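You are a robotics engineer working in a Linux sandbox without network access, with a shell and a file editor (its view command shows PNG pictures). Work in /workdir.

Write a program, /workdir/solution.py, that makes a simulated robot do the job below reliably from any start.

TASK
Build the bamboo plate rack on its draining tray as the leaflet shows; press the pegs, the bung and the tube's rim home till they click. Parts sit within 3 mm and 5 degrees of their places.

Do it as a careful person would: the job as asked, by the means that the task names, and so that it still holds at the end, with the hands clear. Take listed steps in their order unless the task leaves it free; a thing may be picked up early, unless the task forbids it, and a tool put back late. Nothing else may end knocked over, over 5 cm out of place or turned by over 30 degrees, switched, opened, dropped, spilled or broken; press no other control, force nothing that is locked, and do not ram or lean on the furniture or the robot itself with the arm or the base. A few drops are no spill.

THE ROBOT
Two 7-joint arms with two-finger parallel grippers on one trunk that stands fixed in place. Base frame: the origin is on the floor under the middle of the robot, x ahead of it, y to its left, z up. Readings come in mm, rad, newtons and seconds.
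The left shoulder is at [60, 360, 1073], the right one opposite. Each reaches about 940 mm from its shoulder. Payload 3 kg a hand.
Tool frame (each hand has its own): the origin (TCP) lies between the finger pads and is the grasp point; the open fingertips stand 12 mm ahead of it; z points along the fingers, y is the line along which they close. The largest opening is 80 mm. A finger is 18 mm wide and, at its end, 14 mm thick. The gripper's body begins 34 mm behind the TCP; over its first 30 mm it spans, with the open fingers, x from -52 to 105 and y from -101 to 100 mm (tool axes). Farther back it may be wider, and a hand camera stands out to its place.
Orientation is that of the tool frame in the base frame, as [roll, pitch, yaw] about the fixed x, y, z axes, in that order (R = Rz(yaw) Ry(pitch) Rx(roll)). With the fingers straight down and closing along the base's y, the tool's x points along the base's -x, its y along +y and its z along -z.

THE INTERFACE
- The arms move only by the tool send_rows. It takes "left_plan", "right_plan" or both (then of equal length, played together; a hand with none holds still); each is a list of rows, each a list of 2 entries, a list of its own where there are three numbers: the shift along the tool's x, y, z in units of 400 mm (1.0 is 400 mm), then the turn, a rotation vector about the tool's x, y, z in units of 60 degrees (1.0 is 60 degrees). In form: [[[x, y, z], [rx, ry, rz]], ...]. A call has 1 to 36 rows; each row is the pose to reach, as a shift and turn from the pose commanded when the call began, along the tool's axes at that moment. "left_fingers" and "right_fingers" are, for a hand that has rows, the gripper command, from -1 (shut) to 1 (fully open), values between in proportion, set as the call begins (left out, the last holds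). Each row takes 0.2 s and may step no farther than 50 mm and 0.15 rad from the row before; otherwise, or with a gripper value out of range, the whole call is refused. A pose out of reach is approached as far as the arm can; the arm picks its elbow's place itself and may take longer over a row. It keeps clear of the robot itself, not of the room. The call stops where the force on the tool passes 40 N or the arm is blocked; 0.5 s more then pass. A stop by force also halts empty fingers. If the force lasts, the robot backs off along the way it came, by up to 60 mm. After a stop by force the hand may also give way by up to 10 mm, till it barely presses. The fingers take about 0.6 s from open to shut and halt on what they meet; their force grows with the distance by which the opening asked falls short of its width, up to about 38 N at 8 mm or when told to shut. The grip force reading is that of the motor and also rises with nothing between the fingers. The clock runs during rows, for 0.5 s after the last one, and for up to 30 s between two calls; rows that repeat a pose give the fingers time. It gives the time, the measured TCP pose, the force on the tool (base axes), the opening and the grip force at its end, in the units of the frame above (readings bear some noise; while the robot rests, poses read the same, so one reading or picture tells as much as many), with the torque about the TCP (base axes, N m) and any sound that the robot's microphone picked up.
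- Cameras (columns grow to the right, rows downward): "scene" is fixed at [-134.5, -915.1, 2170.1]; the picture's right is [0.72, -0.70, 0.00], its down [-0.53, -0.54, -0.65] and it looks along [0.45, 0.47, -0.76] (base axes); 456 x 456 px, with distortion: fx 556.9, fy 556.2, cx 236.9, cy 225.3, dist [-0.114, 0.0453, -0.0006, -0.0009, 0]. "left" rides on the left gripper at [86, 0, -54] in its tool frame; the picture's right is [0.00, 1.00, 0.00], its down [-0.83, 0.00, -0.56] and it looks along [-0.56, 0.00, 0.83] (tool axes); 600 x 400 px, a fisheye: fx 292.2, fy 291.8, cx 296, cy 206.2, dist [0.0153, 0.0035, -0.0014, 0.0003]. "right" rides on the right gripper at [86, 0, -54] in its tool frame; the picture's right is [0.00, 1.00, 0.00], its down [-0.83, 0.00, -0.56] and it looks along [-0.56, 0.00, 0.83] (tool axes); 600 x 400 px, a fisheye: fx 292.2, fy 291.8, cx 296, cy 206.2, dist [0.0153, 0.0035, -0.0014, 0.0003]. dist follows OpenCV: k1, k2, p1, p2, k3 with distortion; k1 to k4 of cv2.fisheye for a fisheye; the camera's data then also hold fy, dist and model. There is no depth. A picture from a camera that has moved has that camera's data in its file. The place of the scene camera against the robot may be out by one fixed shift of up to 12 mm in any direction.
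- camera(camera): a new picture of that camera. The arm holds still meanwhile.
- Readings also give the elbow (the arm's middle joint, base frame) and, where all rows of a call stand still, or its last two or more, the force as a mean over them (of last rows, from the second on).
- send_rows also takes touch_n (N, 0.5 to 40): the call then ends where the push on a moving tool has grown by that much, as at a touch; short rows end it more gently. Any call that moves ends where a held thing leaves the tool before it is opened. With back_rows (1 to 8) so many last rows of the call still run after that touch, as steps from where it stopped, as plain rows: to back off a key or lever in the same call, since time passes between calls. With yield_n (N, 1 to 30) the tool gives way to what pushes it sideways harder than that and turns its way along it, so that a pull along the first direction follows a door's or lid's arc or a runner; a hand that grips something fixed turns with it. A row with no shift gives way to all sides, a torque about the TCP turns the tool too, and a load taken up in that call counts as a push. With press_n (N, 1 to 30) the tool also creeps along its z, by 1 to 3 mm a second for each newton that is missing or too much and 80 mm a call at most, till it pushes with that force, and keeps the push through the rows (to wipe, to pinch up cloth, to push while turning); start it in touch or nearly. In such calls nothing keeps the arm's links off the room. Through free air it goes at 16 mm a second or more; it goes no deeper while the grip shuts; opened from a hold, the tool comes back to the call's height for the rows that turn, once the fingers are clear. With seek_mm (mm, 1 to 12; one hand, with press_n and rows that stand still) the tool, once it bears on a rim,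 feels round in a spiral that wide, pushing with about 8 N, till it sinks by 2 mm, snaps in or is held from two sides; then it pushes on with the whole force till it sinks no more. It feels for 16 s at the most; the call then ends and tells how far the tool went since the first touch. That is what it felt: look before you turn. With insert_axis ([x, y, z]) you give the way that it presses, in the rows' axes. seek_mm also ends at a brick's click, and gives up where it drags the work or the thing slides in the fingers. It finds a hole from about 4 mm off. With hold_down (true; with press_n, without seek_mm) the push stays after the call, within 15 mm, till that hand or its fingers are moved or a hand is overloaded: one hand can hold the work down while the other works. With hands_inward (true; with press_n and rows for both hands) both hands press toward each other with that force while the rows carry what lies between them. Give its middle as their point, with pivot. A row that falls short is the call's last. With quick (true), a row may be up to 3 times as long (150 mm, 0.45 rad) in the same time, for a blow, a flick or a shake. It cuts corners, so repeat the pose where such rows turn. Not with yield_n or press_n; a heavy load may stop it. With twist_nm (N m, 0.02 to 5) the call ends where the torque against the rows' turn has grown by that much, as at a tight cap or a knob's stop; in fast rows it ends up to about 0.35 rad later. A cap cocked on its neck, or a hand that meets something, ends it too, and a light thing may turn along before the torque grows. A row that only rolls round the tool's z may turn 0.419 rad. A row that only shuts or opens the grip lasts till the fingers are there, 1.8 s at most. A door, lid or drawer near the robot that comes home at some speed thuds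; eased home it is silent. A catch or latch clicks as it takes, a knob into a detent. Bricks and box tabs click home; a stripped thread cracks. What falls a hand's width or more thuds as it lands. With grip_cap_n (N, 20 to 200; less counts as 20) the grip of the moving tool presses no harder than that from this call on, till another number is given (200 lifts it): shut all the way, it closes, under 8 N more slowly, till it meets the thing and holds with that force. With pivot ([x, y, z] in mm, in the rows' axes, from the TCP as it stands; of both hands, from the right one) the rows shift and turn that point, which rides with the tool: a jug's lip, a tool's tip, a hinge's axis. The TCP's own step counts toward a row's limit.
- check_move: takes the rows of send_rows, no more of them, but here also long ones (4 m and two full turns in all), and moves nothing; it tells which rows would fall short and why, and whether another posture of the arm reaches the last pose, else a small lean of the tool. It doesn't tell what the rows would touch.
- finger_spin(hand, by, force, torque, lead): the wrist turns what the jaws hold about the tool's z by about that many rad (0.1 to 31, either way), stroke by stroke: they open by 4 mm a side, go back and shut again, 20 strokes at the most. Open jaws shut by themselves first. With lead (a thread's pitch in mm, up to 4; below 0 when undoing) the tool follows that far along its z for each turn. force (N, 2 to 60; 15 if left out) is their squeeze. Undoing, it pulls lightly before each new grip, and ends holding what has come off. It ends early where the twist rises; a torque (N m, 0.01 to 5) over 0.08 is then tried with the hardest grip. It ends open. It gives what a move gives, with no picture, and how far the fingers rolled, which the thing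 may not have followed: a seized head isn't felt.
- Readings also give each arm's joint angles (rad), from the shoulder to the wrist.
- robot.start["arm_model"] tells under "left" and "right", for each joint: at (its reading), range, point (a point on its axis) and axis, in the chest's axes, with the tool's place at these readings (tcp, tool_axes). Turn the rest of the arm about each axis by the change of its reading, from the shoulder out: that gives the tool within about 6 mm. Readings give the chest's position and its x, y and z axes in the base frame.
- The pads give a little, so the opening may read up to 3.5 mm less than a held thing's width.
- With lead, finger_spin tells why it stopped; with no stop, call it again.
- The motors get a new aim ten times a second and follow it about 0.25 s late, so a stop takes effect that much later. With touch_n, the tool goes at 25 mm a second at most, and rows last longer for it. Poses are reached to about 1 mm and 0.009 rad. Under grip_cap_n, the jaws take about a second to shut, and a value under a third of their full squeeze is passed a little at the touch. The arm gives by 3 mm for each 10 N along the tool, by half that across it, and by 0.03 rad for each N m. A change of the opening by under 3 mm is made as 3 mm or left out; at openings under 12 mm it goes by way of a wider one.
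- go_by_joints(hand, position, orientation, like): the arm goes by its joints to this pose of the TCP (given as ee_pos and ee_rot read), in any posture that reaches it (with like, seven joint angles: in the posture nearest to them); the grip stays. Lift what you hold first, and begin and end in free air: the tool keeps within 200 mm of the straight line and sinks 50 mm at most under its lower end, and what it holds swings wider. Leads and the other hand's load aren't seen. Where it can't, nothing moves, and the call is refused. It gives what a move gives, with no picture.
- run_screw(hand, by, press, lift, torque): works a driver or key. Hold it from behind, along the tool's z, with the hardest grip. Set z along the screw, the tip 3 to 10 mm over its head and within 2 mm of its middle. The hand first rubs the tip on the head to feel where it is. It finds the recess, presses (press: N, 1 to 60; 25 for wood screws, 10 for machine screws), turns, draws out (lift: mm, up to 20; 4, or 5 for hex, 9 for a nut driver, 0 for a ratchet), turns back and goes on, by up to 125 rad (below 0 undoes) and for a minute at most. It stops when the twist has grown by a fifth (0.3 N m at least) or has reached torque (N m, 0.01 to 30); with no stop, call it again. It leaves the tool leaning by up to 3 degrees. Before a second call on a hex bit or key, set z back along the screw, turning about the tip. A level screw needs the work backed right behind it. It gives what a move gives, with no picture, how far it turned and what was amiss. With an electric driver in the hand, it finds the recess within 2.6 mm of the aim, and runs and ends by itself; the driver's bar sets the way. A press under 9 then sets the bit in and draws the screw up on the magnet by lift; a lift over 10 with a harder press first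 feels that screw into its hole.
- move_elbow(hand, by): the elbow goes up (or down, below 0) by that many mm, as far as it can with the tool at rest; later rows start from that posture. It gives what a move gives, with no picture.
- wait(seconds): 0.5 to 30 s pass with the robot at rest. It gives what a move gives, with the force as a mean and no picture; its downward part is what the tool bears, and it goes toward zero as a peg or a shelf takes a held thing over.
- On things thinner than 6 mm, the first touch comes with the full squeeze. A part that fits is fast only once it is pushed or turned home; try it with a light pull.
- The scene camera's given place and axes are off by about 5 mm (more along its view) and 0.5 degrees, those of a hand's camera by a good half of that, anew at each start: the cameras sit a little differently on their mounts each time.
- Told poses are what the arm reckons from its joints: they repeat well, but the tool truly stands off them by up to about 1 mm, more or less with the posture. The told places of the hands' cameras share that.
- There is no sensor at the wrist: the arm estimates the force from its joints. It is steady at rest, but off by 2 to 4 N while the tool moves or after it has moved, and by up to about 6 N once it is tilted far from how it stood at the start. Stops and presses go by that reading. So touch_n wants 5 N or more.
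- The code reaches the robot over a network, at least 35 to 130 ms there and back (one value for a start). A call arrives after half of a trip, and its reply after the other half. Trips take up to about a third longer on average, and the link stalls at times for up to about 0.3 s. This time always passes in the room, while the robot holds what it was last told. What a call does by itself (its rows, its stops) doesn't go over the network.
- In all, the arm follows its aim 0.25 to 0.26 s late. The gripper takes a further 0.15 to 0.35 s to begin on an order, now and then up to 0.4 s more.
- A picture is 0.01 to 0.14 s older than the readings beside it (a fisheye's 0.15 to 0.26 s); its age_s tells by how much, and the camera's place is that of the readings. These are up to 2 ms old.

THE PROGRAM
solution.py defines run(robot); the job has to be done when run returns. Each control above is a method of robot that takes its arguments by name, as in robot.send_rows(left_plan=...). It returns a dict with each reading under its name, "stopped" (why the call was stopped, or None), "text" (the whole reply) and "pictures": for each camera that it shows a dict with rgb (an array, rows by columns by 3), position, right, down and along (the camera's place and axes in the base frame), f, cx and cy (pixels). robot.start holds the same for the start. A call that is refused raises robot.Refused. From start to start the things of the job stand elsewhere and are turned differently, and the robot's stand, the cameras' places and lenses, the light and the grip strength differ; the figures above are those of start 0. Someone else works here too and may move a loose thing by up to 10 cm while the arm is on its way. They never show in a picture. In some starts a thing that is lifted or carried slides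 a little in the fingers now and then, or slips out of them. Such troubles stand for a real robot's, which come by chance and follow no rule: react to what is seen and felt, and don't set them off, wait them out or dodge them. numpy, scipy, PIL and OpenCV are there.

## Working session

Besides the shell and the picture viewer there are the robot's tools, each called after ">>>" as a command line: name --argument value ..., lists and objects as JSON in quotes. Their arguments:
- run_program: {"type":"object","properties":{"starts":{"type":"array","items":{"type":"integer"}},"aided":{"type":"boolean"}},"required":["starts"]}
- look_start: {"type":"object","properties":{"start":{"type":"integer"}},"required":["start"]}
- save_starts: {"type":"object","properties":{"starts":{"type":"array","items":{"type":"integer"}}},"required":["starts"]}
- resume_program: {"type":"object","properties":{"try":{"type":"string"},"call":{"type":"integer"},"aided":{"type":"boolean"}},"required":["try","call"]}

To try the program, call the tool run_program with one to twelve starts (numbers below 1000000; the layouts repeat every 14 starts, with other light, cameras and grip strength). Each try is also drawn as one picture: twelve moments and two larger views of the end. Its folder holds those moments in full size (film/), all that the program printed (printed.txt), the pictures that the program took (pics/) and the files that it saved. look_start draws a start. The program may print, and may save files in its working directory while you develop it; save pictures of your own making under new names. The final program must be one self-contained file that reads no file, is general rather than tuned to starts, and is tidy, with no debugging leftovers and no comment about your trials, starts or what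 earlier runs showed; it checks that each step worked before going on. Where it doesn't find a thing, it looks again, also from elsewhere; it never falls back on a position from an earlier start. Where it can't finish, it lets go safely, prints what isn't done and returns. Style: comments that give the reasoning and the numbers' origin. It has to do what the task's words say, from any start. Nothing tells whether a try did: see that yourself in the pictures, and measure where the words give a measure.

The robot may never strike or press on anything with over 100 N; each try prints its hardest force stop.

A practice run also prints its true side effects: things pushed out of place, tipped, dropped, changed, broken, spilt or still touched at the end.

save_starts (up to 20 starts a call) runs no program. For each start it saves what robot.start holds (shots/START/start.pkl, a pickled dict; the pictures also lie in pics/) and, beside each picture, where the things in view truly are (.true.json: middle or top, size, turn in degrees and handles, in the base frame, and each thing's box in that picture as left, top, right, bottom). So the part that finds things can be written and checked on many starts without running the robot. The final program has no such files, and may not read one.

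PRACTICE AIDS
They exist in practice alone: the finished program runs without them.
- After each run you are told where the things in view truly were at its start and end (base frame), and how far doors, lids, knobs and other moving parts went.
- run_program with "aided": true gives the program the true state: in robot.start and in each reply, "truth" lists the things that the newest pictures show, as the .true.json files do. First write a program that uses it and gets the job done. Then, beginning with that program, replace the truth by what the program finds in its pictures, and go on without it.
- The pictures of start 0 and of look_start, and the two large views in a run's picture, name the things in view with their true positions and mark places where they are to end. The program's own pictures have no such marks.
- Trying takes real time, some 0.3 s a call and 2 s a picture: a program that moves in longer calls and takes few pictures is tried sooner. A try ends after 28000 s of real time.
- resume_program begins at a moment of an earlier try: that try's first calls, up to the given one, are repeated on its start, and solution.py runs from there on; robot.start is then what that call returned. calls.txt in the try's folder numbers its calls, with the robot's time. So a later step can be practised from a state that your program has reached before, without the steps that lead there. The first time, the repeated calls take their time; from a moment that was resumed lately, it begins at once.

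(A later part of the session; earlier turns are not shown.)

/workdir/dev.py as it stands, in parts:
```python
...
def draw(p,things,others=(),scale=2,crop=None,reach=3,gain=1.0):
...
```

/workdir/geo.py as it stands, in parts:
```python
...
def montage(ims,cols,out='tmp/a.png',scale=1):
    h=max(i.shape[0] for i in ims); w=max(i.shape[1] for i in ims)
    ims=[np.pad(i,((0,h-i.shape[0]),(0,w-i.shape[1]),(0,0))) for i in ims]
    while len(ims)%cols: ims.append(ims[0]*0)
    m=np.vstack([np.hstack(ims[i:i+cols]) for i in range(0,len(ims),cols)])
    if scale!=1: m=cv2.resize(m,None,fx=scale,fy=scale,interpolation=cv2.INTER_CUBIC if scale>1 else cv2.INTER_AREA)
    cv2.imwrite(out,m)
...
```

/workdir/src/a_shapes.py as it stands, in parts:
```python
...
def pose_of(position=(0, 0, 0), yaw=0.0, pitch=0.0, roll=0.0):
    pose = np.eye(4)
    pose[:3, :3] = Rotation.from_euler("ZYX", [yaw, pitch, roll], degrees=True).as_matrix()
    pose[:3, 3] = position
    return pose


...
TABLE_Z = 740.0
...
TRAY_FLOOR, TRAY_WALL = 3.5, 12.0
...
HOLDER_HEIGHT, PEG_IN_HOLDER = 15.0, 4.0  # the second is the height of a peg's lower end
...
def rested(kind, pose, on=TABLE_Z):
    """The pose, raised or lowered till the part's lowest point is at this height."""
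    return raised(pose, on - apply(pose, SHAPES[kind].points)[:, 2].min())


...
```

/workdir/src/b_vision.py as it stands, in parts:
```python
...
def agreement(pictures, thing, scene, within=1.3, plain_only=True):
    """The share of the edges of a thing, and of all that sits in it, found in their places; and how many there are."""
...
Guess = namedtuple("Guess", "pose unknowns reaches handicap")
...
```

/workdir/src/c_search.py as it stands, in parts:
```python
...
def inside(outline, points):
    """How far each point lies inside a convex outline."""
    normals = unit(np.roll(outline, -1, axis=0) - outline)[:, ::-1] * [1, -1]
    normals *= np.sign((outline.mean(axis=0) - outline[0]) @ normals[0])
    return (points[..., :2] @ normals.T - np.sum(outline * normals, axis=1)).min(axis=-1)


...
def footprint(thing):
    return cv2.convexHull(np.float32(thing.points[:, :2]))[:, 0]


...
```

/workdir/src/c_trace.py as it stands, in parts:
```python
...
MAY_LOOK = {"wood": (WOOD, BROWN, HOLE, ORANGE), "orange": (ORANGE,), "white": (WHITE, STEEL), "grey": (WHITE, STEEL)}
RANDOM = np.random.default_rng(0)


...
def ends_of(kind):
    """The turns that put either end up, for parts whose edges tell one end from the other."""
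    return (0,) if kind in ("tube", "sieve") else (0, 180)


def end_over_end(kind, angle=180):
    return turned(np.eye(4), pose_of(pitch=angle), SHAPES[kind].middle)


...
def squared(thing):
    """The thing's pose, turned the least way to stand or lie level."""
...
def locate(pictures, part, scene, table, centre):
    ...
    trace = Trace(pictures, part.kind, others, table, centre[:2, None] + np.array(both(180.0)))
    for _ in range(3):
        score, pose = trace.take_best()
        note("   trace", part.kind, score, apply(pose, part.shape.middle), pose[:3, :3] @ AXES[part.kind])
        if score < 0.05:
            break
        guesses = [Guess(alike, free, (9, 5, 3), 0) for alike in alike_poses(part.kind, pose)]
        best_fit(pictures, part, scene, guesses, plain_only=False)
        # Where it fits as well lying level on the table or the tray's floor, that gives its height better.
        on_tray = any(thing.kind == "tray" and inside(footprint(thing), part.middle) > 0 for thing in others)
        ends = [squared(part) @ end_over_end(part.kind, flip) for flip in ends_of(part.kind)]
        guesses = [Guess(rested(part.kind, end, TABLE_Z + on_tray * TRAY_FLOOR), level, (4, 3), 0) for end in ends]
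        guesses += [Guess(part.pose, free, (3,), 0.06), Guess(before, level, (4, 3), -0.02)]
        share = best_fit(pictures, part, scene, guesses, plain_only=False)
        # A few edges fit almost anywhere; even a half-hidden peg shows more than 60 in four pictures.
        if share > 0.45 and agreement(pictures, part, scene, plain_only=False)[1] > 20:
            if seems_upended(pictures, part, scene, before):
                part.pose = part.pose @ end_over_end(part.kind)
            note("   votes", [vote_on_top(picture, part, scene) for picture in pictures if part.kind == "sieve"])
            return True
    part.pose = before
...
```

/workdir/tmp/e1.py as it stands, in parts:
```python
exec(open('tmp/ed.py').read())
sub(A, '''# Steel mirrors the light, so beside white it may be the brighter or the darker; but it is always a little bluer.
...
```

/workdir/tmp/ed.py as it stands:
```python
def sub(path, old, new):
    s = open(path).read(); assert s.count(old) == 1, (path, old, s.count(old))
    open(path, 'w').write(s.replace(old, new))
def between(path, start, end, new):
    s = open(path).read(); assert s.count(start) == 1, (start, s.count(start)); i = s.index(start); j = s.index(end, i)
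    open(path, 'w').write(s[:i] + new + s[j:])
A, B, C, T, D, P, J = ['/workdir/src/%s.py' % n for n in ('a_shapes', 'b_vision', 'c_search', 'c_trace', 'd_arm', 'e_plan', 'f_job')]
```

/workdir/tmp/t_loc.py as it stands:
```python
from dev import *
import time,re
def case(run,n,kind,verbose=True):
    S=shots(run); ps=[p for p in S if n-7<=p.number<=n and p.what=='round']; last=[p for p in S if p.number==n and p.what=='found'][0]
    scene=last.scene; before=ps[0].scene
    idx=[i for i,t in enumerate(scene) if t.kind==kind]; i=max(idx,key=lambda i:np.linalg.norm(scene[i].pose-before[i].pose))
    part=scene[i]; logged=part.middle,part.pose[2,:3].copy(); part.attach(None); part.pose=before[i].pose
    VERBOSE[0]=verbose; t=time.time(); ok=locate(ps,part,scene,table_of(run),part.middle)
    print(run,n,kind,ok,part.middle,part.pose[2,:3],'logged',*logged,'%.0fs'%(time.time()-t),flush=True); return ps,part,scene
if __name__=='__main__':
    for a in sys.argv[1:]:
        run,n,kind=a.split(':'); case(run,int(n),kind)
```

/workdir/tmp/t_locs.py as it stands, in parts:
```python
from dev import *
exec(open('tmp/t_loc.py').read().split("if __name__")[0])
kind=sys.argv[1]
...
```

```bash
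cd /workdir && cat src/f_job.py | sed -n 1,400p
```

```text
# ----------------------------------------------------------------------------
# The job.
# ----------------------------------------------------------------------------

COUNTS = {"tube": 1, "holder": 1, "rail": 2, "foot": 2, "bung": 1, "rim": 1, "sieve": 1}
PRESSED = ("bung", "peg", "rim")
HEADROOM = 18.0  # over all things on a way; a part may slide some 10 mm down in the fingers
SAGS = {"peg": 10.0}  # more room yet under a peg, which can slide 23 mm and still hang by its top
MOST_MOVES, MOST_TROUBLES = 16, 6  # for one part; righting it alone may take four moves


def note(*words):
    pass


def miss_of(pose, goal):
    """Shift (mm) and turn (degrees) from a pose to its goal, in the goal's axes."""
    twist = to_twist(inverse(goal) @ pose)
    return twist[:3], np.degrees(twist[3:])


def strays_by(part, seat):
    """How far a part's edges lie from where they would in the seat, whichever way round it fits."""
    return np.abs(distance_to(seat, part.points) - distance_to(part, part.points)).max()


def approach_height(kind):
    return GRIPS[kind].entry + HEADROOM + SAGS.get(kind, 0) + 6


def sounding_offset(seat):
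    """A peg first comes down on the rail's top, beside its hole, which tells how far it reaches."""
    return 6 * seat.parent.pose[:3, 1] * (seat.kind == "peg")


class Job:
    def __init__(self, robot):
        self.link = Link(robot)
        self.arms = [Arm(self.link, side) for side in ("left", "right")]
        self.scene, self.table = [], None
        self.tray, self.tray_origin = None, None
        self.working = None  # the arm that is not parked
        self.load = None  # the part in its fingers
        self.load_gap, self.hold = None, None  # their gap, and the tool in the part's frame, as known without a picture
        self.slid = 0.0  # how far the load has been felt to slide down since the grasp
        self.vouched_for = None  # a thing that was doubted, and then found where it was taken to be
        self.columns = {}  # of each peg in the holder
        self.clicked, self.fallen, self.put_off, self.fitted = set(), set(), set(), []

    def all_but(self, *things):
        return [thing for thing in self.scene if not set(things) & set(thing.lineage())]

    # -- moving about ---------------------------------------------------------

    def room_on(self, arm, way):
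        """The least room that the hand and its load have at each of these poses."""
        way, things = np.array(way), self.all_but(self.load)
        world = apply_all(way, hand_points(round(arm.gap)))
        if self.load:
            lowest = raised(way @ self.load.local, -SAGS.get(self.load.kind, 0))
            world = np.hstack([world, apply_all(lowest, self.load.shape.points[::4])])
        return np.min([clearance(world, 0, things), clearance(arm.posture(way)[3], WRIST_RADIUS, things),
                       world[..., 2].min(axis=1) - TABLE_Z], axis=0)

    def cleared(self, arm, way):
        """The poses, kept within reach and raised where they would pass too near to anything."""
        for _ in range(30):
            way = [arm.within_reach(tool) for tool in way]
            lack = HEADROOM - self.room_on(arm, way)
            if lack.max() <= 0:
                break
            lifts = ndimage.maximum_filter1d(np.where(lack > 0, lack + 5, 0), 3)
            way = [raised(tool, lift) for tool, lift in zip(way, lifts)]
        return way

    def carrying_way(self, arm, start, goal):
        """A load goes low, round tall things rather than over them, and well inside the table's edge and the reach."""
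        low, ways = min(start[2, 3], goal[2, 3]), []
        aside = unit(np.cross(UP, (goal - start)[:3, 3]))
        for bulge in (0, -70, 70, -140, 140, -220, 220):
            way = [start] + arm.line(start, goal, step=20 / (1 + abs(bulge) / 250))
            way = [raised(shifted(tool, bulge * np.sin(angle) * aside), (low - tool[2, 3]) * (0 < angle < np.pi))
                   for tool, angle in zip(way, np.linspace(0, np.pi, len(way)))]
            way = np.array(self.cleared(arm, way))
            way[:, 2, 3] = ndimage.grey_closing(way[:, 2, 3], 7, mode="nearest")  # no short dips
            middles = (way @ self.load.local @ pose_of(self.load.shape.middle))[:, :3, 3]
            away = np.min([np.linalg.norm((middles - either.shoulder)[:, :2], axis=1) for either in self.arms], axis=0)
            margins = np.minimum(inside(self.table, middles), TABLE_REACH - away)
            risks = 50 + way[:, 2, 3] - low + 5 * np.maximum(70 - margins, 0)
            ways.append((np.linalg.norm(np.diff(middles[:, :2], axis=0), axis=1) @ risks[1:], list(way)))
            if risks.max() < 90 and not bulge:
                break
        return min(ways, key=lambda entry: entry[0])[1]

    def engage(self, arm):
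        """One hand works at a time."""
        if self.working not in (None, arm):
            self.park(self.working)
        self.working = arm

    def travel(self, arm, goal, opening=None):
        """Up, across and down."""
        self.engage(arm)
        start = arm.aim
        if self.load:
            # The first stretch is slow and straight up, out of whatever the part stands in.
            lifted = raised(start, np.clip(HEADROOM - self.room_on(arm, [start])[0], 0, HEADROOM))
            way = arm.line(start, lifted, 6) + arm.through([lifted] + self.carrying_way(arm, lifted, goal) + [goal], 24)
        else:
            stops = [start, goal]
            # Turning a tilted hand sweeps the wrist past its straight posture, where the joints run to their ends.
            if abs(arm.angles(goal)[0] - arm.angles(start)[0]) > 45:
                stops[1:1] = [tool_pose(tool[:3, 3], arm.angles(tool)[0]) for tool in stops]
            way = [start] + arm.through(stops, 40)
            if np.linalg.norm((goal - start)[:2, 3]) > 60:  # over everything, wherever it may have been moved to
                way = [raised(tool, max(TABLE_Z + 150 - tool[2, 3], 0)) for tool in way]
            way = self.cleared(arm, way)
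            way = arm.line(start, way[0], 25) + arm.through(way, 45) + arm.line(way[-1], goal, 25)
        self.go(arm, way, opening=opening, settle=2)

    def feel(self, arm, way, **options):
        """A move that may end early, at a touch; tells why it did."""
        stopped = arm.follow(way, **options)
        if self.load and arm.gap < self.load_gap - 5:
            part, self.load = self.load, None
            part.attach(None)
            part.pose = rested(part.kind, part.pose)
            note("SLIPPED", part.kind, part.middle)
            raise Trouble(f"the {part.kind} slipped out of the fingers")
        return stopped

    def go(self, arm, way, **options):
        """A move that has to arrive."""
        stopped = self.feel(arm, way, **options)
        shift, turn = miss_of(arm.tool, way[-1])
        if stopped:
            raise Trouble(stopped)
        if np.linalg.norm(shift) > 6 or np.linalg.norm(turn) > 3:
            arm.fell_short = True
            raise Trouble("the arm fell short of its way")

    def seek(self, arm, width):
        """Bear down lightly and feel round in a spiral this wide, till the tool sinks."""
        self.feel(arm, [arm.aim], settle=3, seek_mm=width, press_n=8, insert_axis=list(-arm.tool[2, :3]))

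    def rise(self, arm, by, step=23):
        self.feel(arm, arm.line(arm.aim, raised(arm.aim, by), step), settle=2)

    def park(self, arm):
        """High over the table's end: clear of the other arm, and far enough out not to fold over the shoulder."""
        spot = tool_pose((660, arm.sign * 500, 990), 0)
        if arm.twisted:  # it may be unable to turn the hand, so it goes there as it is
            self.engage(arm)
            self.rise(arm, (spot - arm.aim)[2, 3])
            self.feel(arm, arm.line(arm.aim, shifted(arm.aim, (spot - arm.aim)[:3, 3])))
            arm.untwist(spot)
        else:
            self.travel(arm, spot)
        self.working = None

    # -- looking --------------------------------------------------------------

    def view_from(self, arm, view):
        """A picture from this pose, or from as near to it as the arm gets."""
        if arm.fell_short:
            self.park(arm)
        with contextlib.suppress(Trouble):
            self.travel(arm, self.cleared(arm, [view])[0], FULL_OPENING)
        return arm.picture()

    def overview(self, shift, close_up):
        """Pictures of the whole table from above and, with close_up, of its middle from three sides."""
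        views = [(720, 470, 1010, -180, 34), (720, 260, 1010, -180, 34), (690, 50, 1010, -180, 34)]
        views += [(720, 40, 880, yaw, 0) for yaw in (-180, -90, 0)] * close_up
        return [self.view_from(arm, tool_pose((x + shift[0], arm.sign * (y + shift[1]), z), arm.sign * yaw, tilt))
                for arm, (x, y, z, yaw, tilt) in itertools.product(self.arms, views)]

    def survey(self):
        """Find everything and calibrate the cameras; if something is missing, look again from elsewhere."""
        for arm in self.arms:
            self.park(arm)
        for shift in ((0, 0), (-70, 70), (30, -50)):
            missing = self.take_stock(self.overview(shift, close_up=True))
            if not missing:
                return
            self.scene = []
        raise Trouble(f"the {missing} is nowhere to be seen")

    def take_stock(self, pictures):
        """Build the scene from the pictures; returns the kind of the first thing that they don't show."""
        self.tray = Thing("tray", np.eye(4))
        self.scene = [self.tray]
        if not search(pictures, self.tray, self.scene, candidates=2):
            return "tray"
        self.calibrate(pictures, (10, 6, 4, 3))
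        self.table = find_table(pictures)
        self.scene += filter(None, [find_leaflet(pictures)])
        for kind, count in COUNTS.items():
            for _ in range(count):
                thing = Thing(kind, np.eye(4))
                self.scene.append(thing)
                for index, at in enumerate(HOLDER_HOLES if kind == "holder" else []):
                    self.scene.append(Thing("peg", pose_of((*at, PEG_IN_HOLDER)), parent=thing))
                    self.columns[self.scene[-1]] = index // 2
                if not search(pictures, thing, self.scene, self.table):
                    return kind
        self.calibrate(pictures, (4, 3, 2.5))
        self.tray_origin = self.tray.middle
        note("surveyed", "all", pictures[-1])
        return None

    def calibrate(self, pictures, reaches):
        things = [lying_flat(thing) for thing in self.scene if thing.parent is None and thing.kind != "leaflet"]
        mounts = [Unknown(arm.mount, (3, 3, 5), 0.4, np.eye(4)) for arm in self.arms]
        fit(pictures, things + mounts + [swaying(picture) for picture in pictures], self.scene, reaches)

    def refit(self, pictures, thing):
        """Fit a thing at rest, with all that sits in it, to near pictures; tells whether it is there.

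        It is first taken to be where it was: a wide search can lock on to shading in a poorly seen direction.
        """
        before = thing.pose
        guesses = [Guess(before, lambda: [lying_flat(thing, 1.5, 0.7)], (9, 5, 3), 0),
                   Guess(before, lambda: [lying_flat(thing, 10, 10)], (24, 12, 6, 3), 0.1)]
        # A thing that lies against another shows poorly, so less will do once a look from all sides has vouched for it.
        least = 0.25 if thing is self.vouched_for else 0.5
        there = best_fit(pictures, thing, self.scene, guesses, enough=0.8, within=2.0) >= least
        if not there:
            thing.pose = before
        note("refit", thing.kind, there, miss_of(thing.pose, before), pictures[-1])
        return there

    def still_there(self, arm, thing):
        """A near look before a grasp, at the thing and at those that the hand might run into."""
        picture, expected, base = arm.picture(), thing.middle, thing.lineage()[-1]
        if not self.refit([picture], base) or np.linalg.norm(thing.middle - expected) > 6:
            raise Trouble(f"the {base.kind} is not where it was", base)
        for other in self.all_but(base, self.tray, self.vouched_for):
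            if other.kind in BARS + ("tube", "holder") and is_gone(picture, other, self.scene):
                raise Trouble(f"the {other.kind} is not where it was", other)

    def look_round(self, centre):
        """Four pictures of a place, with the camera looking straight down from 260 mm and from four sides."""
        arm = self.working if self.working and abs(centre[1]) < 150 else self.arms[int(centre[1] < 0)]
        pictures = []
        for dx, dy in ((10, 0), (-70, 120), (-160, 0), (-70, -120)):
            spot = (centre[0] + dx, centre[1] + dy, TABLE_Z + 170)
            view = tool_pose(spot, arm.heading(spot) + 180, 34)  # tilted in the arm's plane, or the arm would twist
            pictures.append(self.view_from(arm, view))
            note("round", "view", pictures[-1])
        return pictures

    def find_in(self, pictures, thing, centre):
        if thing.kind not in GRIPS:
            return search(pictures, thing, self.scene, self.table)
        place = Thing(thing.kind, thing.pose, parent=thing.parent)
        if not locate(pictures, thing, self.scene, self.table, centre):
            return False
        if thing.parent and strays_by(thing, place) < 2.5:
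            thing.pose = place.pose
        else:
            thing.attach(None)
        return True

    def find_again(self, thing):
        """Find a thing anew, and whatever near it may have been knocked; failing that, search the whole table."""
        centre = expected = thing.middle
        for last_try in (False, True):
            pictures = self.look_round(centre)
            near = [other for other in self.all_but(thing) if other.parent is None and other.kind != "leaflet"
                    and distance_to(other, centre) < 80]
            lost = [other for other in near if not self.refit(pictures, other)] + [thing]
            # The largest first, or a foot might be taken for a part of a rail. Till then the rest explain nothing.
            lost.sort(key=lambda other: -other.shape.radius)
            scene, found = self.scene, set()
            for index, other in enumerate(lost):
                self.scene = [entry for entry in scene if not set(lost[index + 1:]) & set(entry.lineage())]
                if self.find_in(pictures, other, centre):
                    found.add(other)
            self.scene = scene
            note("found", thing.kind, [(other.kind, other in found) for other in lost], thing.middle, thing.pose[2, :3], pictures[-1])
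            if thing in found:
                self.vouched_for = thing if np.linalg.norm(thing.middle - expected) < 4 else None
                return
            if last_try:
                raise Trouble(f"the {thing.kind} is nowhere to be seen")
            pictures = self.overview((0, 0), close_up=False)
            if thing.kind in GRIPS:
                _, pose = Trace(pictures, thing.kind, self.all_but(thing), self.table, AREA).take_best()
                centre = apply(pose, thing.shape.middle)
            elif search(pictures, thing, self.scene, self.table):
                centre = thing.middle

    def refit_load(self, picture):
        """Fit the held part, which may have slid down in the fingers and swung about the pads as it did."""
        part, tool = self.load, picture.tool
        # Small parts show too little of that: a guess would fit by chance. A peg's slide is felt instead.
        large, slid = part.kind in BARS + ("tube", "rim"), abs(self.slid) > 1.8
        slides = (0, 5, 10, 15) if large else (0,)
        swings = (0, -6, 6, -12, 12) if large or (part.kind == "peg" and slid) else (0,)
        # With less than 15 mm of it left between the pads, a peg may lean toward either of them as well.
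        dangles = part.kind == "peg" and self.slid > 15
        leans = (0, -4, 4, -8, 8) if dangles else (0,)
        play = 2.0 if dangles else 0.7, 2.0 if part.kind in BARS or slid else 1.0, 0.7
        guesses = [Guess(raised(tool @ pose_of(pitch=swing, roll=lean) @ inverse(self.hold), -slide),
                         lambda: [pinched(part, tool, play), swaying(picture)], (8, 4, 3),
                         0.04 * np.count_nonzero([slide, swing, lean]))
                   for slide, swing, lean in itertools.product(slides, swings, leans)]
        share = best_fit([picture], part, self.scene, guesses, enough=0.8 if part.kind in BARS else np.inf)
        note("held", part.kind, share, miss_of(part.pose, guesses[0].pose), picture)
        if share < 0.5:  # a guess can fit that well by chance
            part.pose = guesses[0].pose

    def sight(self, picture, seat):
        """Fit the held part and its seat in one picture, so that the camera's errors cancel."""
        part = self.load
        before = part.pose, seat.pose  # dev
        loose = (2.0, 2.0, 2.0) if part.kind in BARS else (2.0, 2.0, 0.3)
        unknowns = [swaying(picture), Unknown(part, loose, 1.0, pose_of(part.pose[:3, 3]))]
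        unknowns += [lying_flat(thing, 1.0, 0.5) for thing in seat.lineage()[1:]]
        fit([picture], unknowns, self.scene, (8, 4, 3, 2.5))
        note("sight", part.kind, miss_of(part.pose, before[0]), miss_of(seat.pose, before[1]),
             agreement([picture], part, self.scene), agreement([picture], self.tray, self.scene), picture)

    def looks_seated(self, arm, part):
        """Whether a picture shows a part in the place where it was let go; if so, its pose is refined."""
        picture, place = arm.picture(), part.local.copy()
        self.refit([picture], self.tray)
        unknowns = [swaying(picture), lying_flat(self.tray, 3, 2), lying_flat(part, 1.5, 1, 1.5, 1.5)]
        fit([picture], unknowns, self.scene, (6, 3, 2.5))
        share, seen = agreement([picture], part, self.scene)[0], inverse(place) @ part.local
        off = np.linalg.norm(apply(seen, part.shape.points) - part.shape.points, axis=1).max()
        note("placed", part.kind, off, miss_of(part.local, place), share, picture)
        seated = share >= 0.35 and off <= 4
        part.local = place @ pose_of((*seen[:2, 3], 0), yaw_of(seen)) if seated else place
        return seated

    # -- handling -------------------------------------------------------------

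    def grasp(self, arm, tool, width):
        self.go(arm, arm.line(arm.aim, raised(tool, 32), step=10))
        self.feel(arm, arm.line(arm.aim, tool, step=4), touch_n=10)
        if np.linalg.norm((arm.tool - tool)[:3, 3]) > 3:
            raise Trouble("something is in the way of the fingers")
        arm.set_fingers(0)
        note("gripped", arm.gap, miss_of(arm.tool, tool))
        if not width - 3.5 < arm.gap < width + 2:  # the pads give by up to 3.5 mm
            arm.set_fingers(min(width + 16, FULL_OPENING))
            raise Trouble("the fingers did not close on what they should")

    def take(self, part, plan):
        arm = plan.arm
        if arm.twisted:
            self.park(arm)
        with arm.trying(part.pose @ plan.pick @ plan.hold) as tool:
            self.travel(arm, raised(tool, LOOK_HEIGHT), plan.width + GRIPS[part.kind].play)
            self.still_there(arm, part)
            self.grasp(arm, part.pose @ plan.pick @ plan.hold, plan.width)
        part.pose = part.pose @ plan.pick
        part.attach(arm)
        self.load, self.load_gap, self.hold, self.slid = part, arm.gap, inverse(part.local), 0.0

    def tool_for(self, plan, height, askew=0.0):
        """The tool pose that holds the load this high above where it is to be let go."""
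        return raised(release_pose(plan.goal), height) @ pose_of(yaw=askew) @ plan.put @ inverse(self.load.local)

    def height_over(self, plan):
        return (self.load.pose - release_pose(plan.goal) @ plan.put)[2, 3]

    def let_go(self, plan):
        part, self.load = self.load, None
        part.attach(plan.goal.parent)
        part.pose = plan.goal.pose
        plan.arm.set_fingers(plan.width + GRIPS[part.kind].play)
        self.rise(plan.arm, LOOK_HEIGHT)

    def set_down(self, plan):
        """Lower the load till it touches the table."""
        arm = plan.arm
        with arm.trying(self.tool_for(plan, 0)):
            self.travel(arm, self.tool_for(plan, 24))
            self.refit_load(arm.picture())
            self.feel(arm, arm.line(arm.aim, self.tool_for(plan, 4), step=3)
                      + arm.line(self.tool_for(plan, 4), self.tool_for(plan, -10), step=1.2), touch_n=6)
        note("down", self.load.kind, self.height_over(plan), miss_of(self.load.pose, plan.goal.pose))
        self.let_go(plan)

    def viewpoint(self, plan):
        """A pose beside the seat from which a picture tells most about both the load and the seat."""
        arm, part, seat = plan.arm, self.load, plan.goal
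        # The arm ignores turns under half a degree, so a bar arrives turned by more and is then turned true.
        above = self.tool_for(plan, approach_height(part.kind), askew=1.5 * (part.kind in BARS))
        views = [shifted(above, 30 * (seat.pose @ pose_of(yaw=angle))[:3, 0])
                 for angle in ((90, 270) if part.kind in BARS else range(0, 360, 45))]
        costs = []
        for view, room, reach in zip(views, self.room_on(arm, views), arm.posture(np.array(views))[0]):
            picture, load = arm.last_picture.foreseen(view), Thing(part.kind, view @ part.local)
            scene = self.all_but(part) + [load]
```

```bash
cd /workdir && cat dev.py | head -80; sed -n 400,740p src/f_job.py
```

```text
import glob,os,json,sys
exec(''.join(open(f).read() for f in sorted(glob.glob('/workdir/src/*.py'))))
import geo
from geo import montage
np.set_printoptions(precision=2,suppress=True,linewidth=170)
MOUNTS={'left':Mount(),'right':Mount()}
CAM=np.eye(4); CAM[:3,:3]=Rotation.from_matrix(np.array([[0,1,0],[-.8272,0,-.5619],[-.5619,0,.8272]]).T).as_matrix(); CAM[:3,3]=[86,0,-54]
def pic(png,gap=80):
    d=geo.load(png); side='left' if 'left' in png else 'right'
    p=Picture(d,np.eye(4),gap,MOUNTS[side]); p.tool=p.told@inverse(CAM); p.hand.pose=p.tool; p.name=png; return p
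def draw(p,things,others=(),scale=2,crop=None,reach=3,gain=1.0):
    im=cv2.resize(np.clip(p.rgb[:,:,::-1]*gain,0,255).astype(np.uint8),None,fx=scale,fy=scale,interpolation=cv2.INTER_CUBIC); allp=[]
    for t in things:
        e=find_edges(p,expected_edges(p,t,[o for o in list(things)+list(others) if o is not t]),reach)
        for q,n,o,f,pl in zip(e['pixels'],e['normals'],e['offset'],e['found'],e['plain']):
            c=(0,255,0) if f and abs(o)<0.7 else (0,255,255) if f and abs(o)<1.3 else (0,0,255) if pl else (255,0,255)
            x=(q+.5)*scale-.5; cv2.circle(im,(int(x[0]*16),int(x[1]*16)),int(16*max(1,scale/3)),c,-1,cv2.LINE_AA,4); allp.append(x)
    if crop and allp:
        a=np.array(allp); lo=np.maximum(a.min(0)-crop,0).astype(int); hi=(a.max(0)+crop).astype(int); im=im[lo[1]:hi[1],lo[0]:hi[0]]
    return np.ascontiguousarray(im[::-1,::-1])
def show(t): return '%s %s yaw %.2f lean %.2f'%(t.kind,t.pose[:3,3],yaw_of(t.pose),lean_of(t.pose))
def fitdims(ps,make,x0,others=(),pose=None,prior=2.0,iters=4,reach=3):
    """least squares over free shape numbers; make(x) -> Thing with the same sample layout"""
    x=np.array(x0,float)
    for it in range(iters):
        t=make(x); rows=[];res=[];W=[]
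        for p in ps:
            e=find_edges(p,expected_edges(p,t,list(others)),reach if it else reach+2); f=e['found']
            if not f.any(): continue
            eye=apply(inverse(t.pose),p.eye); P0,_=t.shape.edges_from(eye)
            from scipy.spatial import cKDTree
            J=[]
            for k in range(len(x)):
                y=x.copy(); y[k]+=1e-3; t2=make(y); P1,_=t2.shape.edges_from(apply(inverse(t2.pose),p.eye))
                idx=cKDTree(P1).query(e['points'][f])[1]
                d=(p.project(apply(t2.pose,P1[idx]))-e['pixels'][f])/1e-3
                J.append(np.sum(d*e['normals'][f],1))
            J=np.array(J).T; ok=np.abs(J).max(1)<30
            rows.append(J[ok]); res.append(e['offset'][f][ok]); W.append(e['weight'][f][ok])
        J=np.vstack(rows); r=np.concatenate(res); w=np.concatenate(W); dx=np.zeros(len(x))
        for sc in (2,1,0.7,0.7):
            ww=w/(1+((r-J@dx)/sc)**2)**2
            A=J.T@(J*ww[:,None])+np.eye(len(x))/prior**2
            dx=np.linalg.solve(A,J.T@(ww*r)+(np.array(x0)-x)/prior**2)
        x+=dx
    return x,np.sqrt(np.diag(np.linalg.inv(A)))*0.5
import pickle
def shots(run):
    out=[]
    files=sorted(glob.glob(f'/workdir/runs/{run}*/shots.pkl')); folder=os.path.dirname(files[0])
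    cams=[int(l.split()[0]) for l in open(folder+'/calls.txt') if l.strip().endswith('camera')]
    pngs=sorted([f for f in glob.glob(folder+'/pics/*.png') if '/000_' not in f],key=lambda f:int(os.path.basename(f).split('_')[0]))
    names=dict(zip(cams[::-1],pngs[::-1]))
    for s in pickle.load(open(files[0],'rb')):
        f=names[s['number']]
        m=Mount(); m.local=s['mount']; p=Picture(geo.load(f),s['tool'],s['gap'],m); p.sway.local=s['sway']; p.name=f
        scene=[Thing(k,pose) for k,pose,_ in s['scene']]
        for t,(k,pose,par) in zip(scene,s['scene']):
            t.held=isinstance(par,str)
            if isinstance(par,int): t.attach(scene[par])
        p.scene=scene; p.what=s['what']; p.kind=s['kind']; p.number=s['number']; out.append(p)
    return out
def view(run,numbers,scale=1.5,cols=2,gain=1.3):
    ps={p.number:p for p in shots(run)}; ims=[]
    for n in numbers:
        p=ps[n]; im=draw(p,[t for t in p.scene if t.kind!='leaflet'],scale=scale,gain=gain)
        cv2.putText(im,f'{n} {p.what} {p.kind}',(5,22),0,0.7,(0,0,255),2); ims.append(im)
    montage(ims,cols)
class FakeLink:
    def __init__(s):
        st=pickle.load(open('/workdir/shots/0/start.pkl','rb'))
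        class R: start=st
        s.robot=R; s.reply=dict(st)
def fake_arms():
    l=FakeLink(); return [Arm(l,'left'),Arm(l,'right')]
def scene_of(run,index=-1):
    s=pickle.load(open(sorted(glob.glob(f'/workdir/runs/{run}*/shots.pkl'))[0],'rb'))[index]
    scene=[Thing(k,pose) for k,pose,_ in s['scene']]
    for t,(k,pose,par) in zip(scene,s['scene']):
        if isinstance(par,int): t.attach(scene[par])
            scene = self.all_but(part) + [load]
            doubts = (doubt(picture, pinched(load, view), scene, load.pose[:3, 3]),
                      doubt(picture, lying_flat(seat.parent, 3, 1), scene, seat.pose[:3, 3]))
            note("   view", doubts, room, reach)
            costs.append(np.log(np.hypot(*doubts)) - min(room, HEADROOM) / 10 - min(reach, 30) / 20)
        return views[np.argmin(costs)]

    def take_aim(self, plan):
        """Find how the load sits in the fingers, and how its seat lies to it; tells whether that held good."""
        arm, part, seat = plan.arm, self.load, plan.goal
        self.travel(arm, self.viewpoint(plan))
        picture = arm.picture()
        if not self.refit([picture], self.tray):
            raise Trouble("the tray is not where it was", self.tray)
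        self.refit_load(picture)
        self.sight(picture, seat)
        # The height in the fingers is known better from the grasp than from a picture, unless the part has slid.
        slide = (arm.tool @ inverse(self.hold) @ pose_of(part.shape.middle))[2, 3] - part.middle[2]
        if abs(slide) < 3:
            part.pose = raised(part.pose, slide)
        entry = GRIPS[part.kind].entry
        high, low = (shifted(self.tool_for(plan, height), sounding_offset(seat))
                     for height in (approach_height(part.kind), entry + 8))
        self.go(arm, arm.line(arm.aim, high, step=12))
        if part.kind not in BARS:  # these fit more tightly, so they get a nearer look
            if self.feel(arm, arm.line(arm.aim, low, step=4), settle=2, touch_n=10):
                note("early", part.kind, self.height_over(plan))
                return not self.has_slid(self.height_over(plan) - entry)
            self.sight(arm.picture(), seat)
        return True

    def tap(self, plan, offset):
        """Lower the load till it touches, this far off the seat's middle; returns its height."""
        arm, entry = plan.arm, GRIPS[self.load.kind].entry
        above = shifted(self.tool_for(plan, entry + 3), offset)
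        clear = raised(arm.aim, max(above[2, 3] - arm.aim[2, 3], 0))
        if not self.feel(arm, arm.line(arm.aim, clear, 4) + arm.line(clear, above, 4), settle=1, touch_n=12):
            arm.aim = arm.tool  # what the joints' friction has left undone is added to the next rows
            self.feel(arm, arm.line(above, raised(above, -entry - 7), step=1.1), touch_n=7)
        note("tap", self.load.kind, self.height_over(plan), offset[:2], (self.load.pose - release_pose(plan.goal) @ plan.put)[:2, 3])
        return self.height_over(plan)

    def has_slid(self, above):
        """Take in that the load touched this much higher than it should; tells whether that calls for a new look."""
        slide = max(above, -2 - max(self.slid, 0))  # nothing slides up, so it must have missed what it was to touch
        self.load.pose, self.hold = raised(self.load.pose, -slide), raised(self.hold, slide)
        self.slid += slide
        return abs(above) > 1.8

    def probe(self, plan, taps, leeway):
        """Lower the load into its seat. Where it lands on the edge, lift it and try a little aside.

        Tapping drags nothing along and can't lever the part round in the pads, as feeling along the edge could.
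        """
        arm, kind, grip = plan.arm, self.load.kind, GRIPS[self.load.kind]
        if kind == "peg" and self.has_slid(self.tap(plan, sounding_offset(plan.goal)) - grip.entry - 0.4):
            return False
        for count in range(taps):
            # A sunflower spiral, as close as the seats are wide: they take a part that is up to 0.8 mm off.
            height = self.tap(plan, pose_of(yaw=137.5 * count)[:3, 0] * np.sqrt(count) * 0.75)
            if height > grip.entry + 2.5:
                return not self.has_slid(height - grip.entry)
            if kind == "peg" and grip.within < height < grip.entry - 0.4:  # caught in the hole's mouth
                self.seek(arm, 2)
                note("sought", kind, self.height_over(plan))
            if self.height_over(plan) < grip.within + leeway:
                return self.height_over(plan) > -3  # any lower, it has gone down past the seat
        return False

    def insert(self, plan):
        # The tool stands up to 1 mm off its told height, so later rounds are content with a little less depth.
        for taps, leeway in ((6, 0), (8, 0.6), (10, 0.6), (16, 0.6)):
            if (self.take_aim(plan) and self.probe(plan, taps, leeway)) or self.link.clicks:  # a click: it is fast
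                return
            self.rise(plan.arm, GRIPS[self.load.kind].entry + 10 - self.height_over(plan), step=6)
        raise Trouble(f"the {self.load.kind} does not go in")

    def press(self, arm, part, home, forces, slack):
        """Press a part down, no harder than it takes; tells whether it is home, as it is with the tool at that pose."""
        for force in forces:
            # The arm gives by 0.3 mm a newton, and the stop comes a quarter of a second late.
            depth = max((arm.tool - home)[2, 3], 0) + 0.6 * force + 3
            self.feel(arm, arm.line(arm.aim, raised(arm.aim, -depth), step=1.2), touch_n=force)
            height = (arm.tool - home)[2, 3]
            note("pressed", part.kind, force, height, self.link.clicks)
            if self.link.clicks and part.kind in PRESSED:
                self.clicked.add(part)
                return True
            # Only bung and rim are sure to click: a peg stays silent in a hole that is not its own.
            if part.kind not in ("bung", "rim") and -4 < height < slack:
                return True
        return False

    def push(self, part, seat, forces, offsets=(0,)):
        """Press on the top of a part that lies in its seat, with the fingertips; tells whether it is home."""
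        opening = 46.0 * (part.kind == "rim")  # which is pressed on its ring
        arm, home = plan_push(self.arms, seat, offsets, opening, self.all_but(part))
        if not arm:
            raise Trouble(f"there is no room to press the {part.kind} down")
        self.travel(arm, raised(home, 25), opening)
        is_home = self.press(arm, part, home, forces, slack=2.5)
        if part.kind in BARS and not is_home:  # an end that has stayed on an edge is rubbed about till it drops in
            self.seek(arm, 4)
            note("sought", part.kind, (arm.tool - home)[2, 3])
            is_home = self.press(arm, part, home, forces, slack=2.5)
        self.rise(arm, LOOK_HEIGHT)
        return is_home

    def feels_seated(self, part, seat):
        """Touch both ends of a bar: one that has stayed on a bracket, or out of its notch, stands 5 mm high or more."""
        tops = {"foot": (62, 15), "rail": (90, 54, 18)}.get(part.kind)  # clear of notches and holes
        return not tops or all(self.push(part, seat, (8,), sign * np.array(tops)) for sign in (-1, 1))

    def drag(self, part):
        """Slide a part that no hand can take toward the open, with the shut fingers pressing on it or behind it."""
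        arm, tool, stroke, presses = plan_drag(self.arms, part, self.all_but(part), self.table)
        note("drag", part.kind, arm and (arm.side, arm.angles(tool), tool[:3, 3], stroke, presses))
        if not arm:
            raise Trouble(f"no hand can take the {part.kind}", part)
        self.travel(arm, raised(tool, 25), 0)
        self.feel(arm, arm.line(arm.aim, raised(tool, -10 * presses), step=1.2), touch_n=6)
        start = raised(arm.aim, -2.5 * presses)  # the arm gives, which makes some 10 N
        self.feel(arm, arm.through([arm.aim, start, shifted(start, stroke)], 4), touch_n=30 if presses else 10)
        part.pose = shifted(part.pose, (arm.tool - start)[:3, 3] * [1, 1, 0])

    def pull_tray(self):
        """Slide the tray nearer by its wall, if it stands too far off."""
        arm, hold, shift = plan_pull(self.arms, self.tray, self.tray_origin, self.scene, self.table)
        if not arm:
            return
        note("pull", arm.side, shift, hold[:3, 3])
        self.travel(arm, raised(self.tray.pose @ hold, LOOK_HEIGHT), WALL_OPENING)
        self.still_there(arm, self.tray)
        self.grasp(arm, self.tray.pose @ hold, WALL_WIDTH)
        self.feel(arm, arm.line(arm.aim, shifted(arm.aim, shift), step=4), touch_n=15)
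        self.tray.pose = shifted(self.tray.pose, (arm.tool - self.tray.pose @ hold)[:3, 3] * [1, 1, 0])
        arm.set_fingers(WALL_OPENING)
        self.rise(arm, LOOK_HEIGHT)
        self.still_there(arm, self.tray)

    def empty_hand(self):
        """Set aside what the hand holds, and lift the hand clear."""
        arm = self.load.parent if self.load else self.working
        if arm and arm.twisted:
            self.park(arm)
        elif arm and not self.load:
            self.rise(arm, LOOK_HEIGHT)
        if self.load:
            plan = plan_aside(self.arms, self.load, self.all_but(self.load), self.table)
            if not plan.arm:
                raise Trouble(f"there is no room to put the {self.load.kind} down")
            self.set_down(plan)

    # -- the leaflet's steps --------------------------------------------------

    def put_in(self, plan):
        """Put the load into its seat, press it home where it has to click, and make sure of that."""
        arm, part = plan.arm, self.load
        self.link.clicks = 0
        self.insert(plan)
        # Pegs click at 15 N, bung and rim mostly at 24. Harder than that a part would slide up in the fingers.
        # A peg's height has just been felt, so it is known well enough to tell the 2 mm that it lacks before a click.
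        is_home = part.kind in PRESSED and self.press(arm, part, self.tool_for(plan, 0), (15, 24), slack=0.8)
        self.let_go(plan)
        if part.kind == "sieve":  # it can hardly be seen in the socket
            is_home = self.push(part, part, (10,))
        elif part.kind in PRESSED:
            is_home = is_home or self.push(part, part, (24, 36))
        else:
            is_home = self.looks_seated(arm, part) and self.feels_seated(part, part)
        may_stay_silent = part.kind == "rim" and part.parent in self.fallen
        if not is_home and not may_stay_silent:
            raise Trouble(f"the {part.kind} does not sit right")

    def sort_out(self, doubtful, seat):
        """Empty the hand and find out where a thing is; tells whether it turns out to be in the seat."""
        self.empty_hand()
        may_be_in_socket = doubtful.kind == seat.kind == "sieve" and strays_by(doubtful, seat) < 40
        if may_be_in_socket and self.push(doubtful, seat, (10,)):
            doubtful.pose = seat.pose
        else:
            self.find_again(doubtful)
        if doubtful.kind != seat.kind or seat.kind in PRESSED:
            return False
        seated = strays_by(doubtful, seat) < 2.5 and self.feels_seated(doubtful, seat)
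        doubtful.attach(seat.parent if seated else None)
        return seated

    def install(self, seat, parts):
        """Bring one of the parts to the seat, and return it. After any trouble: empty the hand, look, start afresh.

        A seat that rides on nothing stands for any free place on the table.
        """
        troubles, part, doubtful = 0, None, None
        for arm in self.arms:
            arm.failures = []
        for _ in range(MOST_MOVES):
            try:
                if doubtful and self.sort_out(doubtful, seat):
                    return doubtful
                doubtful = None
                if seat.kind in BARS + ("bung",):  # once pegs stand, no hand gets at the tray's wall
                    self.pull_tray()
                plans = {part: plan_step(self.arms, part, seat, self.scene, self.table) for part in parts}
                part = min(plans, key=lambda part: plans[part].cost)
                plan, parts = plans[part], [part]
                if not plan.arm:
                    doubtful = part
                    self.drag(part)
                    continue
                note("plan", part.kind, plan.arm.side, plan.cost, plan.arm.angles(part.pose @ plan.pick @ plan.hold),
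                     plan.arm.angles(plan.goal.pose @ plan.put @ plan.hold), plan.hold[:3, 3], plan.goal.middle, plan.goal.pose[2, :3], plan.goal.parent is not None)
                if turns_to_go(part.kind, part.pose):
                    self.fallen.add(part)
                    doubtful = part  # once turned and set down, it may roll or tip
                self.take(part, plan)
                if plan.goal.parent:
                    with plan.arm.trying(self.tool_for(plan, 0)):
                        self.put_in(plan)
                    return part
                self.set_down(plan)
                if not seat.parent:
                    return part
            except Trouble as trouble:
                note("TROUBLE", trouble)
                troubles += 1
                if troubles > MOST_TROUBLES:
                    raise
                doubtful = trouble.thing or doubtful or part or self.tray
        raise Trouble(f"the {seat.kind} can't be brought to its place", part)

    def loose(self, kind):
        return [thing for thing in self.all_but(self.tray) if thing.kind == kind]

    def mount(self, kind, base, yaw=0.0):
        """Fill all seats of this kind on the base; returns the parts."""
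        parts = []
        for local in SEATS[kind]:
            parts.append(self.install(Thing(kind, base.pose @ local @ pose_of(yaw=yaw), parent=base), self.loose(kind)))
            self.fitted.append(kind)
        return parts

    def fill(self, rail):
        """Press five pegs home. A peg clicks in one hole only and slides through freely in the others.

        The holder keeps them in the order of the holes, but neither it nor the rail shows from which end.
        So a peg that stays silent is moved on, and each click or silence tells more about the order.
        """
        seats = [Thing("peg", rail.pose @ local, parent=rail) for local in SEATS["peg"]]
        orders, silent, stray = [seats, seats[::-1]], set(), None
        free = sorted(seats, key=lambda seat: -np.linalg.norm(seat.middle - self.arms[1].shoulder))
        while free:
            pairs = [(seat, peg) for seat in free for peg in ([stray] if stray else self.loose("peg"))
                     if (seat, peg) not in silent]
            pairs = [(seat, peg) for seat, peg in pairs
                     if any(order[self.columns[peg]] is seat for order in orders)] or pairs
            pairs = [(seat, peg) for seat, peg in pairs if peg not in self.put_off] or pairs
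            if not pairs:
                raise Trouble("a peg clicks in none of the free holes")
            seat, stray = pairs[0][0], None
            try:
                peg = self.install(seat, [peg for other, peg in pairs if other is seat])
            except Trouble as trouble:  # a fallen peg that can't be had now may come free as the holder empties
                if trouble.thing not in self.columns.keys() - self.put_off:
                    raise
                self.put_off.add(trouble.thing)
                self.empty_hand()
                continue
            clicked = peg in self.clicked
            note("PEG", self.columns[peg], seats.index(seat), clicked)
            orders = [order for order in orders if (order[self.columns[peg]] is seat) == clicked]
            if clicked:
                free.remove(seat)
                self.fitted.append("peg")
            else:
                silent.add((seat, peg))
                stray = peg

    def set_up_tube(self):
        """The tube, then its rim. The tube's ends look alike, but the rim clicks on one of them only.

        So if the tube has fallen over and the rim stays silent, both come off again and the tube is turned round.
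        """
        for _ in range(3):
            tube, = self.mount("tube", self.tray)
            rim, = self.mount("rim", tube, yaw_of(self.tray.pose) - yaw_of(tube.pose))  # with its bar along the tray
            if rim in self.clicked:
                return
            del self.fitted[-2:]
            self.install(Thing("rim", np.eye(4)), [rim])
            tube.attach(None)
            tube.pose = tube.pose @ end_over_end("tube")
        raise Trouble("the rim clicks on neither end of the tube")

    def build(self):
        """The leaflet's steps, in their order."""
        self.mount("bung", self.tray)
        self.mount("foot", self.tray)
        for rail in self.mount("rail", self.tray):
            self.fill(rail)
        self.mount("sieve", self.tray)
        self.set_up_tube()

    def withdraw(self):
        """Leave both hands empty and clear of the work."""
        for _ in range(3):
            with contextlib.suppress(Trouble):
                self.empty_hand()
                break
        if self.load:  # with no place to put it, it is lowered on to whatever lies under it
            arm, self.load = self.load.parent, None
            arm.follow(arm.line(arm.aim, raised(arm.aim, TABLE_Z - arm.aim[2, 3]), step=2), touch_n=6)
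            arm.set_fingers(min(arm.gap + 10, FULL_OPENING))
            self.rise(arm, LOOK_HEIGHT)
        if self.working:
            self.park(self.working)


def run(robot):
    job = Job(robot)
    try:
        job.survey()
        job.build()
    except Exception as trouble:  # whatever has gone wrong, the hands still have to be emptied
        note(__import__("traceback").format_exc())
        missing = Counter(COUNTS, peg=len(HOLDER_HOLES)) - Counter(job.fitted + ["holder"])
        print(f"Not finished: {trouble}.")
        print("Still to be fitted:", ", ".join(f"{count} x {kind}" for kind, count in missing.items()))
    else:
        print("The rack is built.")
    try:
        job.withdraw()
    except Trouble as trouble:
        print("The hands could not be moved clear:", trouble)
```

```bash
cd /workdir && python3 - <<'EOF'
s=open('tmp/t_loc.py').read()
s=s.replace("i=max(idx,key=lambda i:np.linalg.norm(scene[i].pose-before[i].pose))","i=max(idx,key=lambda i:np.linalg.norm(scene[i].pose-before[i].pose)+1000*(kind=='peg' and before[i].parent is None)-0.0)")
open('tmp/t_loc.py','w').write(s)
EOF
./py tmp/t_loc.py 056_start2:496:peg 056_start4:250:peg
```

```text
   trace peg 0.79 [ 805.19 -294.44  759.54] [-0.97  0.25 -0.01]
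   fits peg ((0.33 144.73) (0.26 144.53))
   fits peg ((0.00 0.00) (0.00 0.00) (0.34 140.29) (0.06 106.04))
   trace peg 0.65 [ 627.58 -370.77  832.49] [0.37 0.28 0.88]
   fits peg ((0.16 9.79) (0.00 0.00))
   fits peg ((0.00 0.41) (0.19 7.71) (0.00 0.00) (0.06 106.04))
   trace peg 0.62 [ 801.99 -286.5   775.13] [-0.98  0.19  0.  ]
   fits peg ((0.17 176.32) (0.17 173.31))
   fits peg ((0.00 0.00) (0.00 0.00) (0.16 172.33) (0.06 106.04))
056_start2 496 peg False [ 752.98 -273.88  779.25] [-0. -0.  1.] logged [ 752.98 -273.88  779.25] [-0. -0.  1.] 2s
   trace peg 0.81 [ 894.03 -229.12  835.66] [-0.44 -0.35  0.83]
   fits peg ((0.34 9.20) (0.00 1.24))
   fits peg ((0.16 2.69) (0.34 9.38) (0.00 1.24) (0.16 120.54))
   trace peg 0.61 [ 836.18 -340.79  789.37] [0.1  0.19 0.98]
   fits peg ((0.61 126.25) (0.58 97.38))
   fits peg ((0.60 98.93) (0.53 89.11) (0.66 103.35) (0.16 120.54))
   votes ()
056_start4 250 peg True [ 840.68 -334.81  779.25] [-0.  0.  1.] logged [ 834.95 -317.05  779.26] [ 0. -0.  1.] 2s
```

```bash
cd /workdir && cat > tmp/e2.py <<'EOF'
exec(open('tmp/ed.py').read())
sub(T, '''        # Where it fits as well lying level on the table or the tray's floor, that gives its height better.
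        on_tray = any(thing.kind == "tray" and inside(footprint(thing), part.middle) > 0 for thing in others)
        ends = [squared(part) @ end_over_end(part.kind, flip) for flip in ends_of(part.kind)]
        guesses = [Guess(rested(part.kind, end, TABLE_Z + on_tray * TRAY_FLOOR), level, (4, 3), 0) for end in ends]
''', '''        # Where it fits as well lying level on the table, the tray's floor or the holder, that gives its height better.
        floor = max(FLOORS.get(thing.kind, 0) * (inside(footprint(thing), part.middle) > 0) for thing in others)
        ends = [squared(part) @ end_over_end(part.kind, flip) for flip in ends_of(part.kind)]
        guesses = [Guess(rested(part.kind, end, TABLE_Z + floor), level, (4, 3), 0) for end in ends]
''')
sub(T, '''RANDOM = np.random.default_rng(0)
''', '''FLOORS = {"tray": TRAY_FLOOR, "holder": HOLDER_HEIGHT}
RANDOM = np.random.default_rng(0)
''')
EOF
python3 tmp/e2.py && cat > tmp/t_x.py <<'EOF'
from dev import *
exec(open('tmp/t_loc.py').read().split("if __name__")[0])
ps,part,scene=case('056_start4',250,'peg')
ims=[draw(p,[part],scene,scale=4,crop=50,gain=1.4) for p in ps]
ps,part,scene=case('056_start2',496,'peg')
part.pose=rested('peg',pose_of((805.2,-294.4,760),yaw=165.5,pitch=90)@pose_of(-part.shape.middle),755)
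print(agreement(ps,part,scene,plain_only=False))
ims+=[draw(p,[part],scene,scale=4,crop=50,gain=1.4) for p in ps]
montage(ims,4)
EOF
./py tmp/t_x.py
```

```text
   trace peg 0.80 [ 894.76 -229.21  831.88] [-0.46 -0.28  0.84]
   fits peg ((0.12 7.84) (0.00 0.00))
   fits peg ((0.18 2.22) (0.22 9.49) (0.00 0.00) (0.16 120.54))
   trace peg 0.60 [ 841.32 -339.54  791.17] [-0.18  0.18  0.97]
   fits peg ((0.63 125.24) (0.46 97.93))
   fits peg ((0.39 131.36) (0.52 126.80) (0.65 103.63) (0.16 120.54))
   votes ()
056_start4 250 peg True [ 840.77 -335.14  782.19] [ 0.   -0.01  1.  ] logged [ 834.95 -317.05  779.26] [ 0. -0.  1.] 2s
   trace peg 0.78 [ 803.76 -292.33  759.94] [ 0.96 -0.26  0.03]
   fits peg ((0.30 165.91) (0.28 149.80))
   fits peg ((0.32 178.50) (0.26 179.86) (0.29 165.81) (0.06 106.04))
   trace peg 0.65 [ 628.51 -370.35  833.34] [0.34 0.24 0.91]
   fits peg ((0.12 8.58) (0.00 0.00))
   fits peg ((0.00 0.20) (0.29 7.63) (0.00 0.00) (0.06 106.04))
   trace peg 0.62 [ 799.24 -288.95  777.51] [ 0.96 -0.25  0.09]
   fits peg ((0.18 176.30) (0.17 181.92))
   fits peg ((0.32 177.91) (0.27 181.05) (0.17 175.48) (0.06 106.04))
056_start2 496 peg False [ 752.98 -273.88  779.25] [-0. -0.  1.] logged [ 752.98 -273.88  779.25] [-0. -0.  1.] 2s
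(np.float64(0.003427307971872327), np.float64(173.90929585268063))
```

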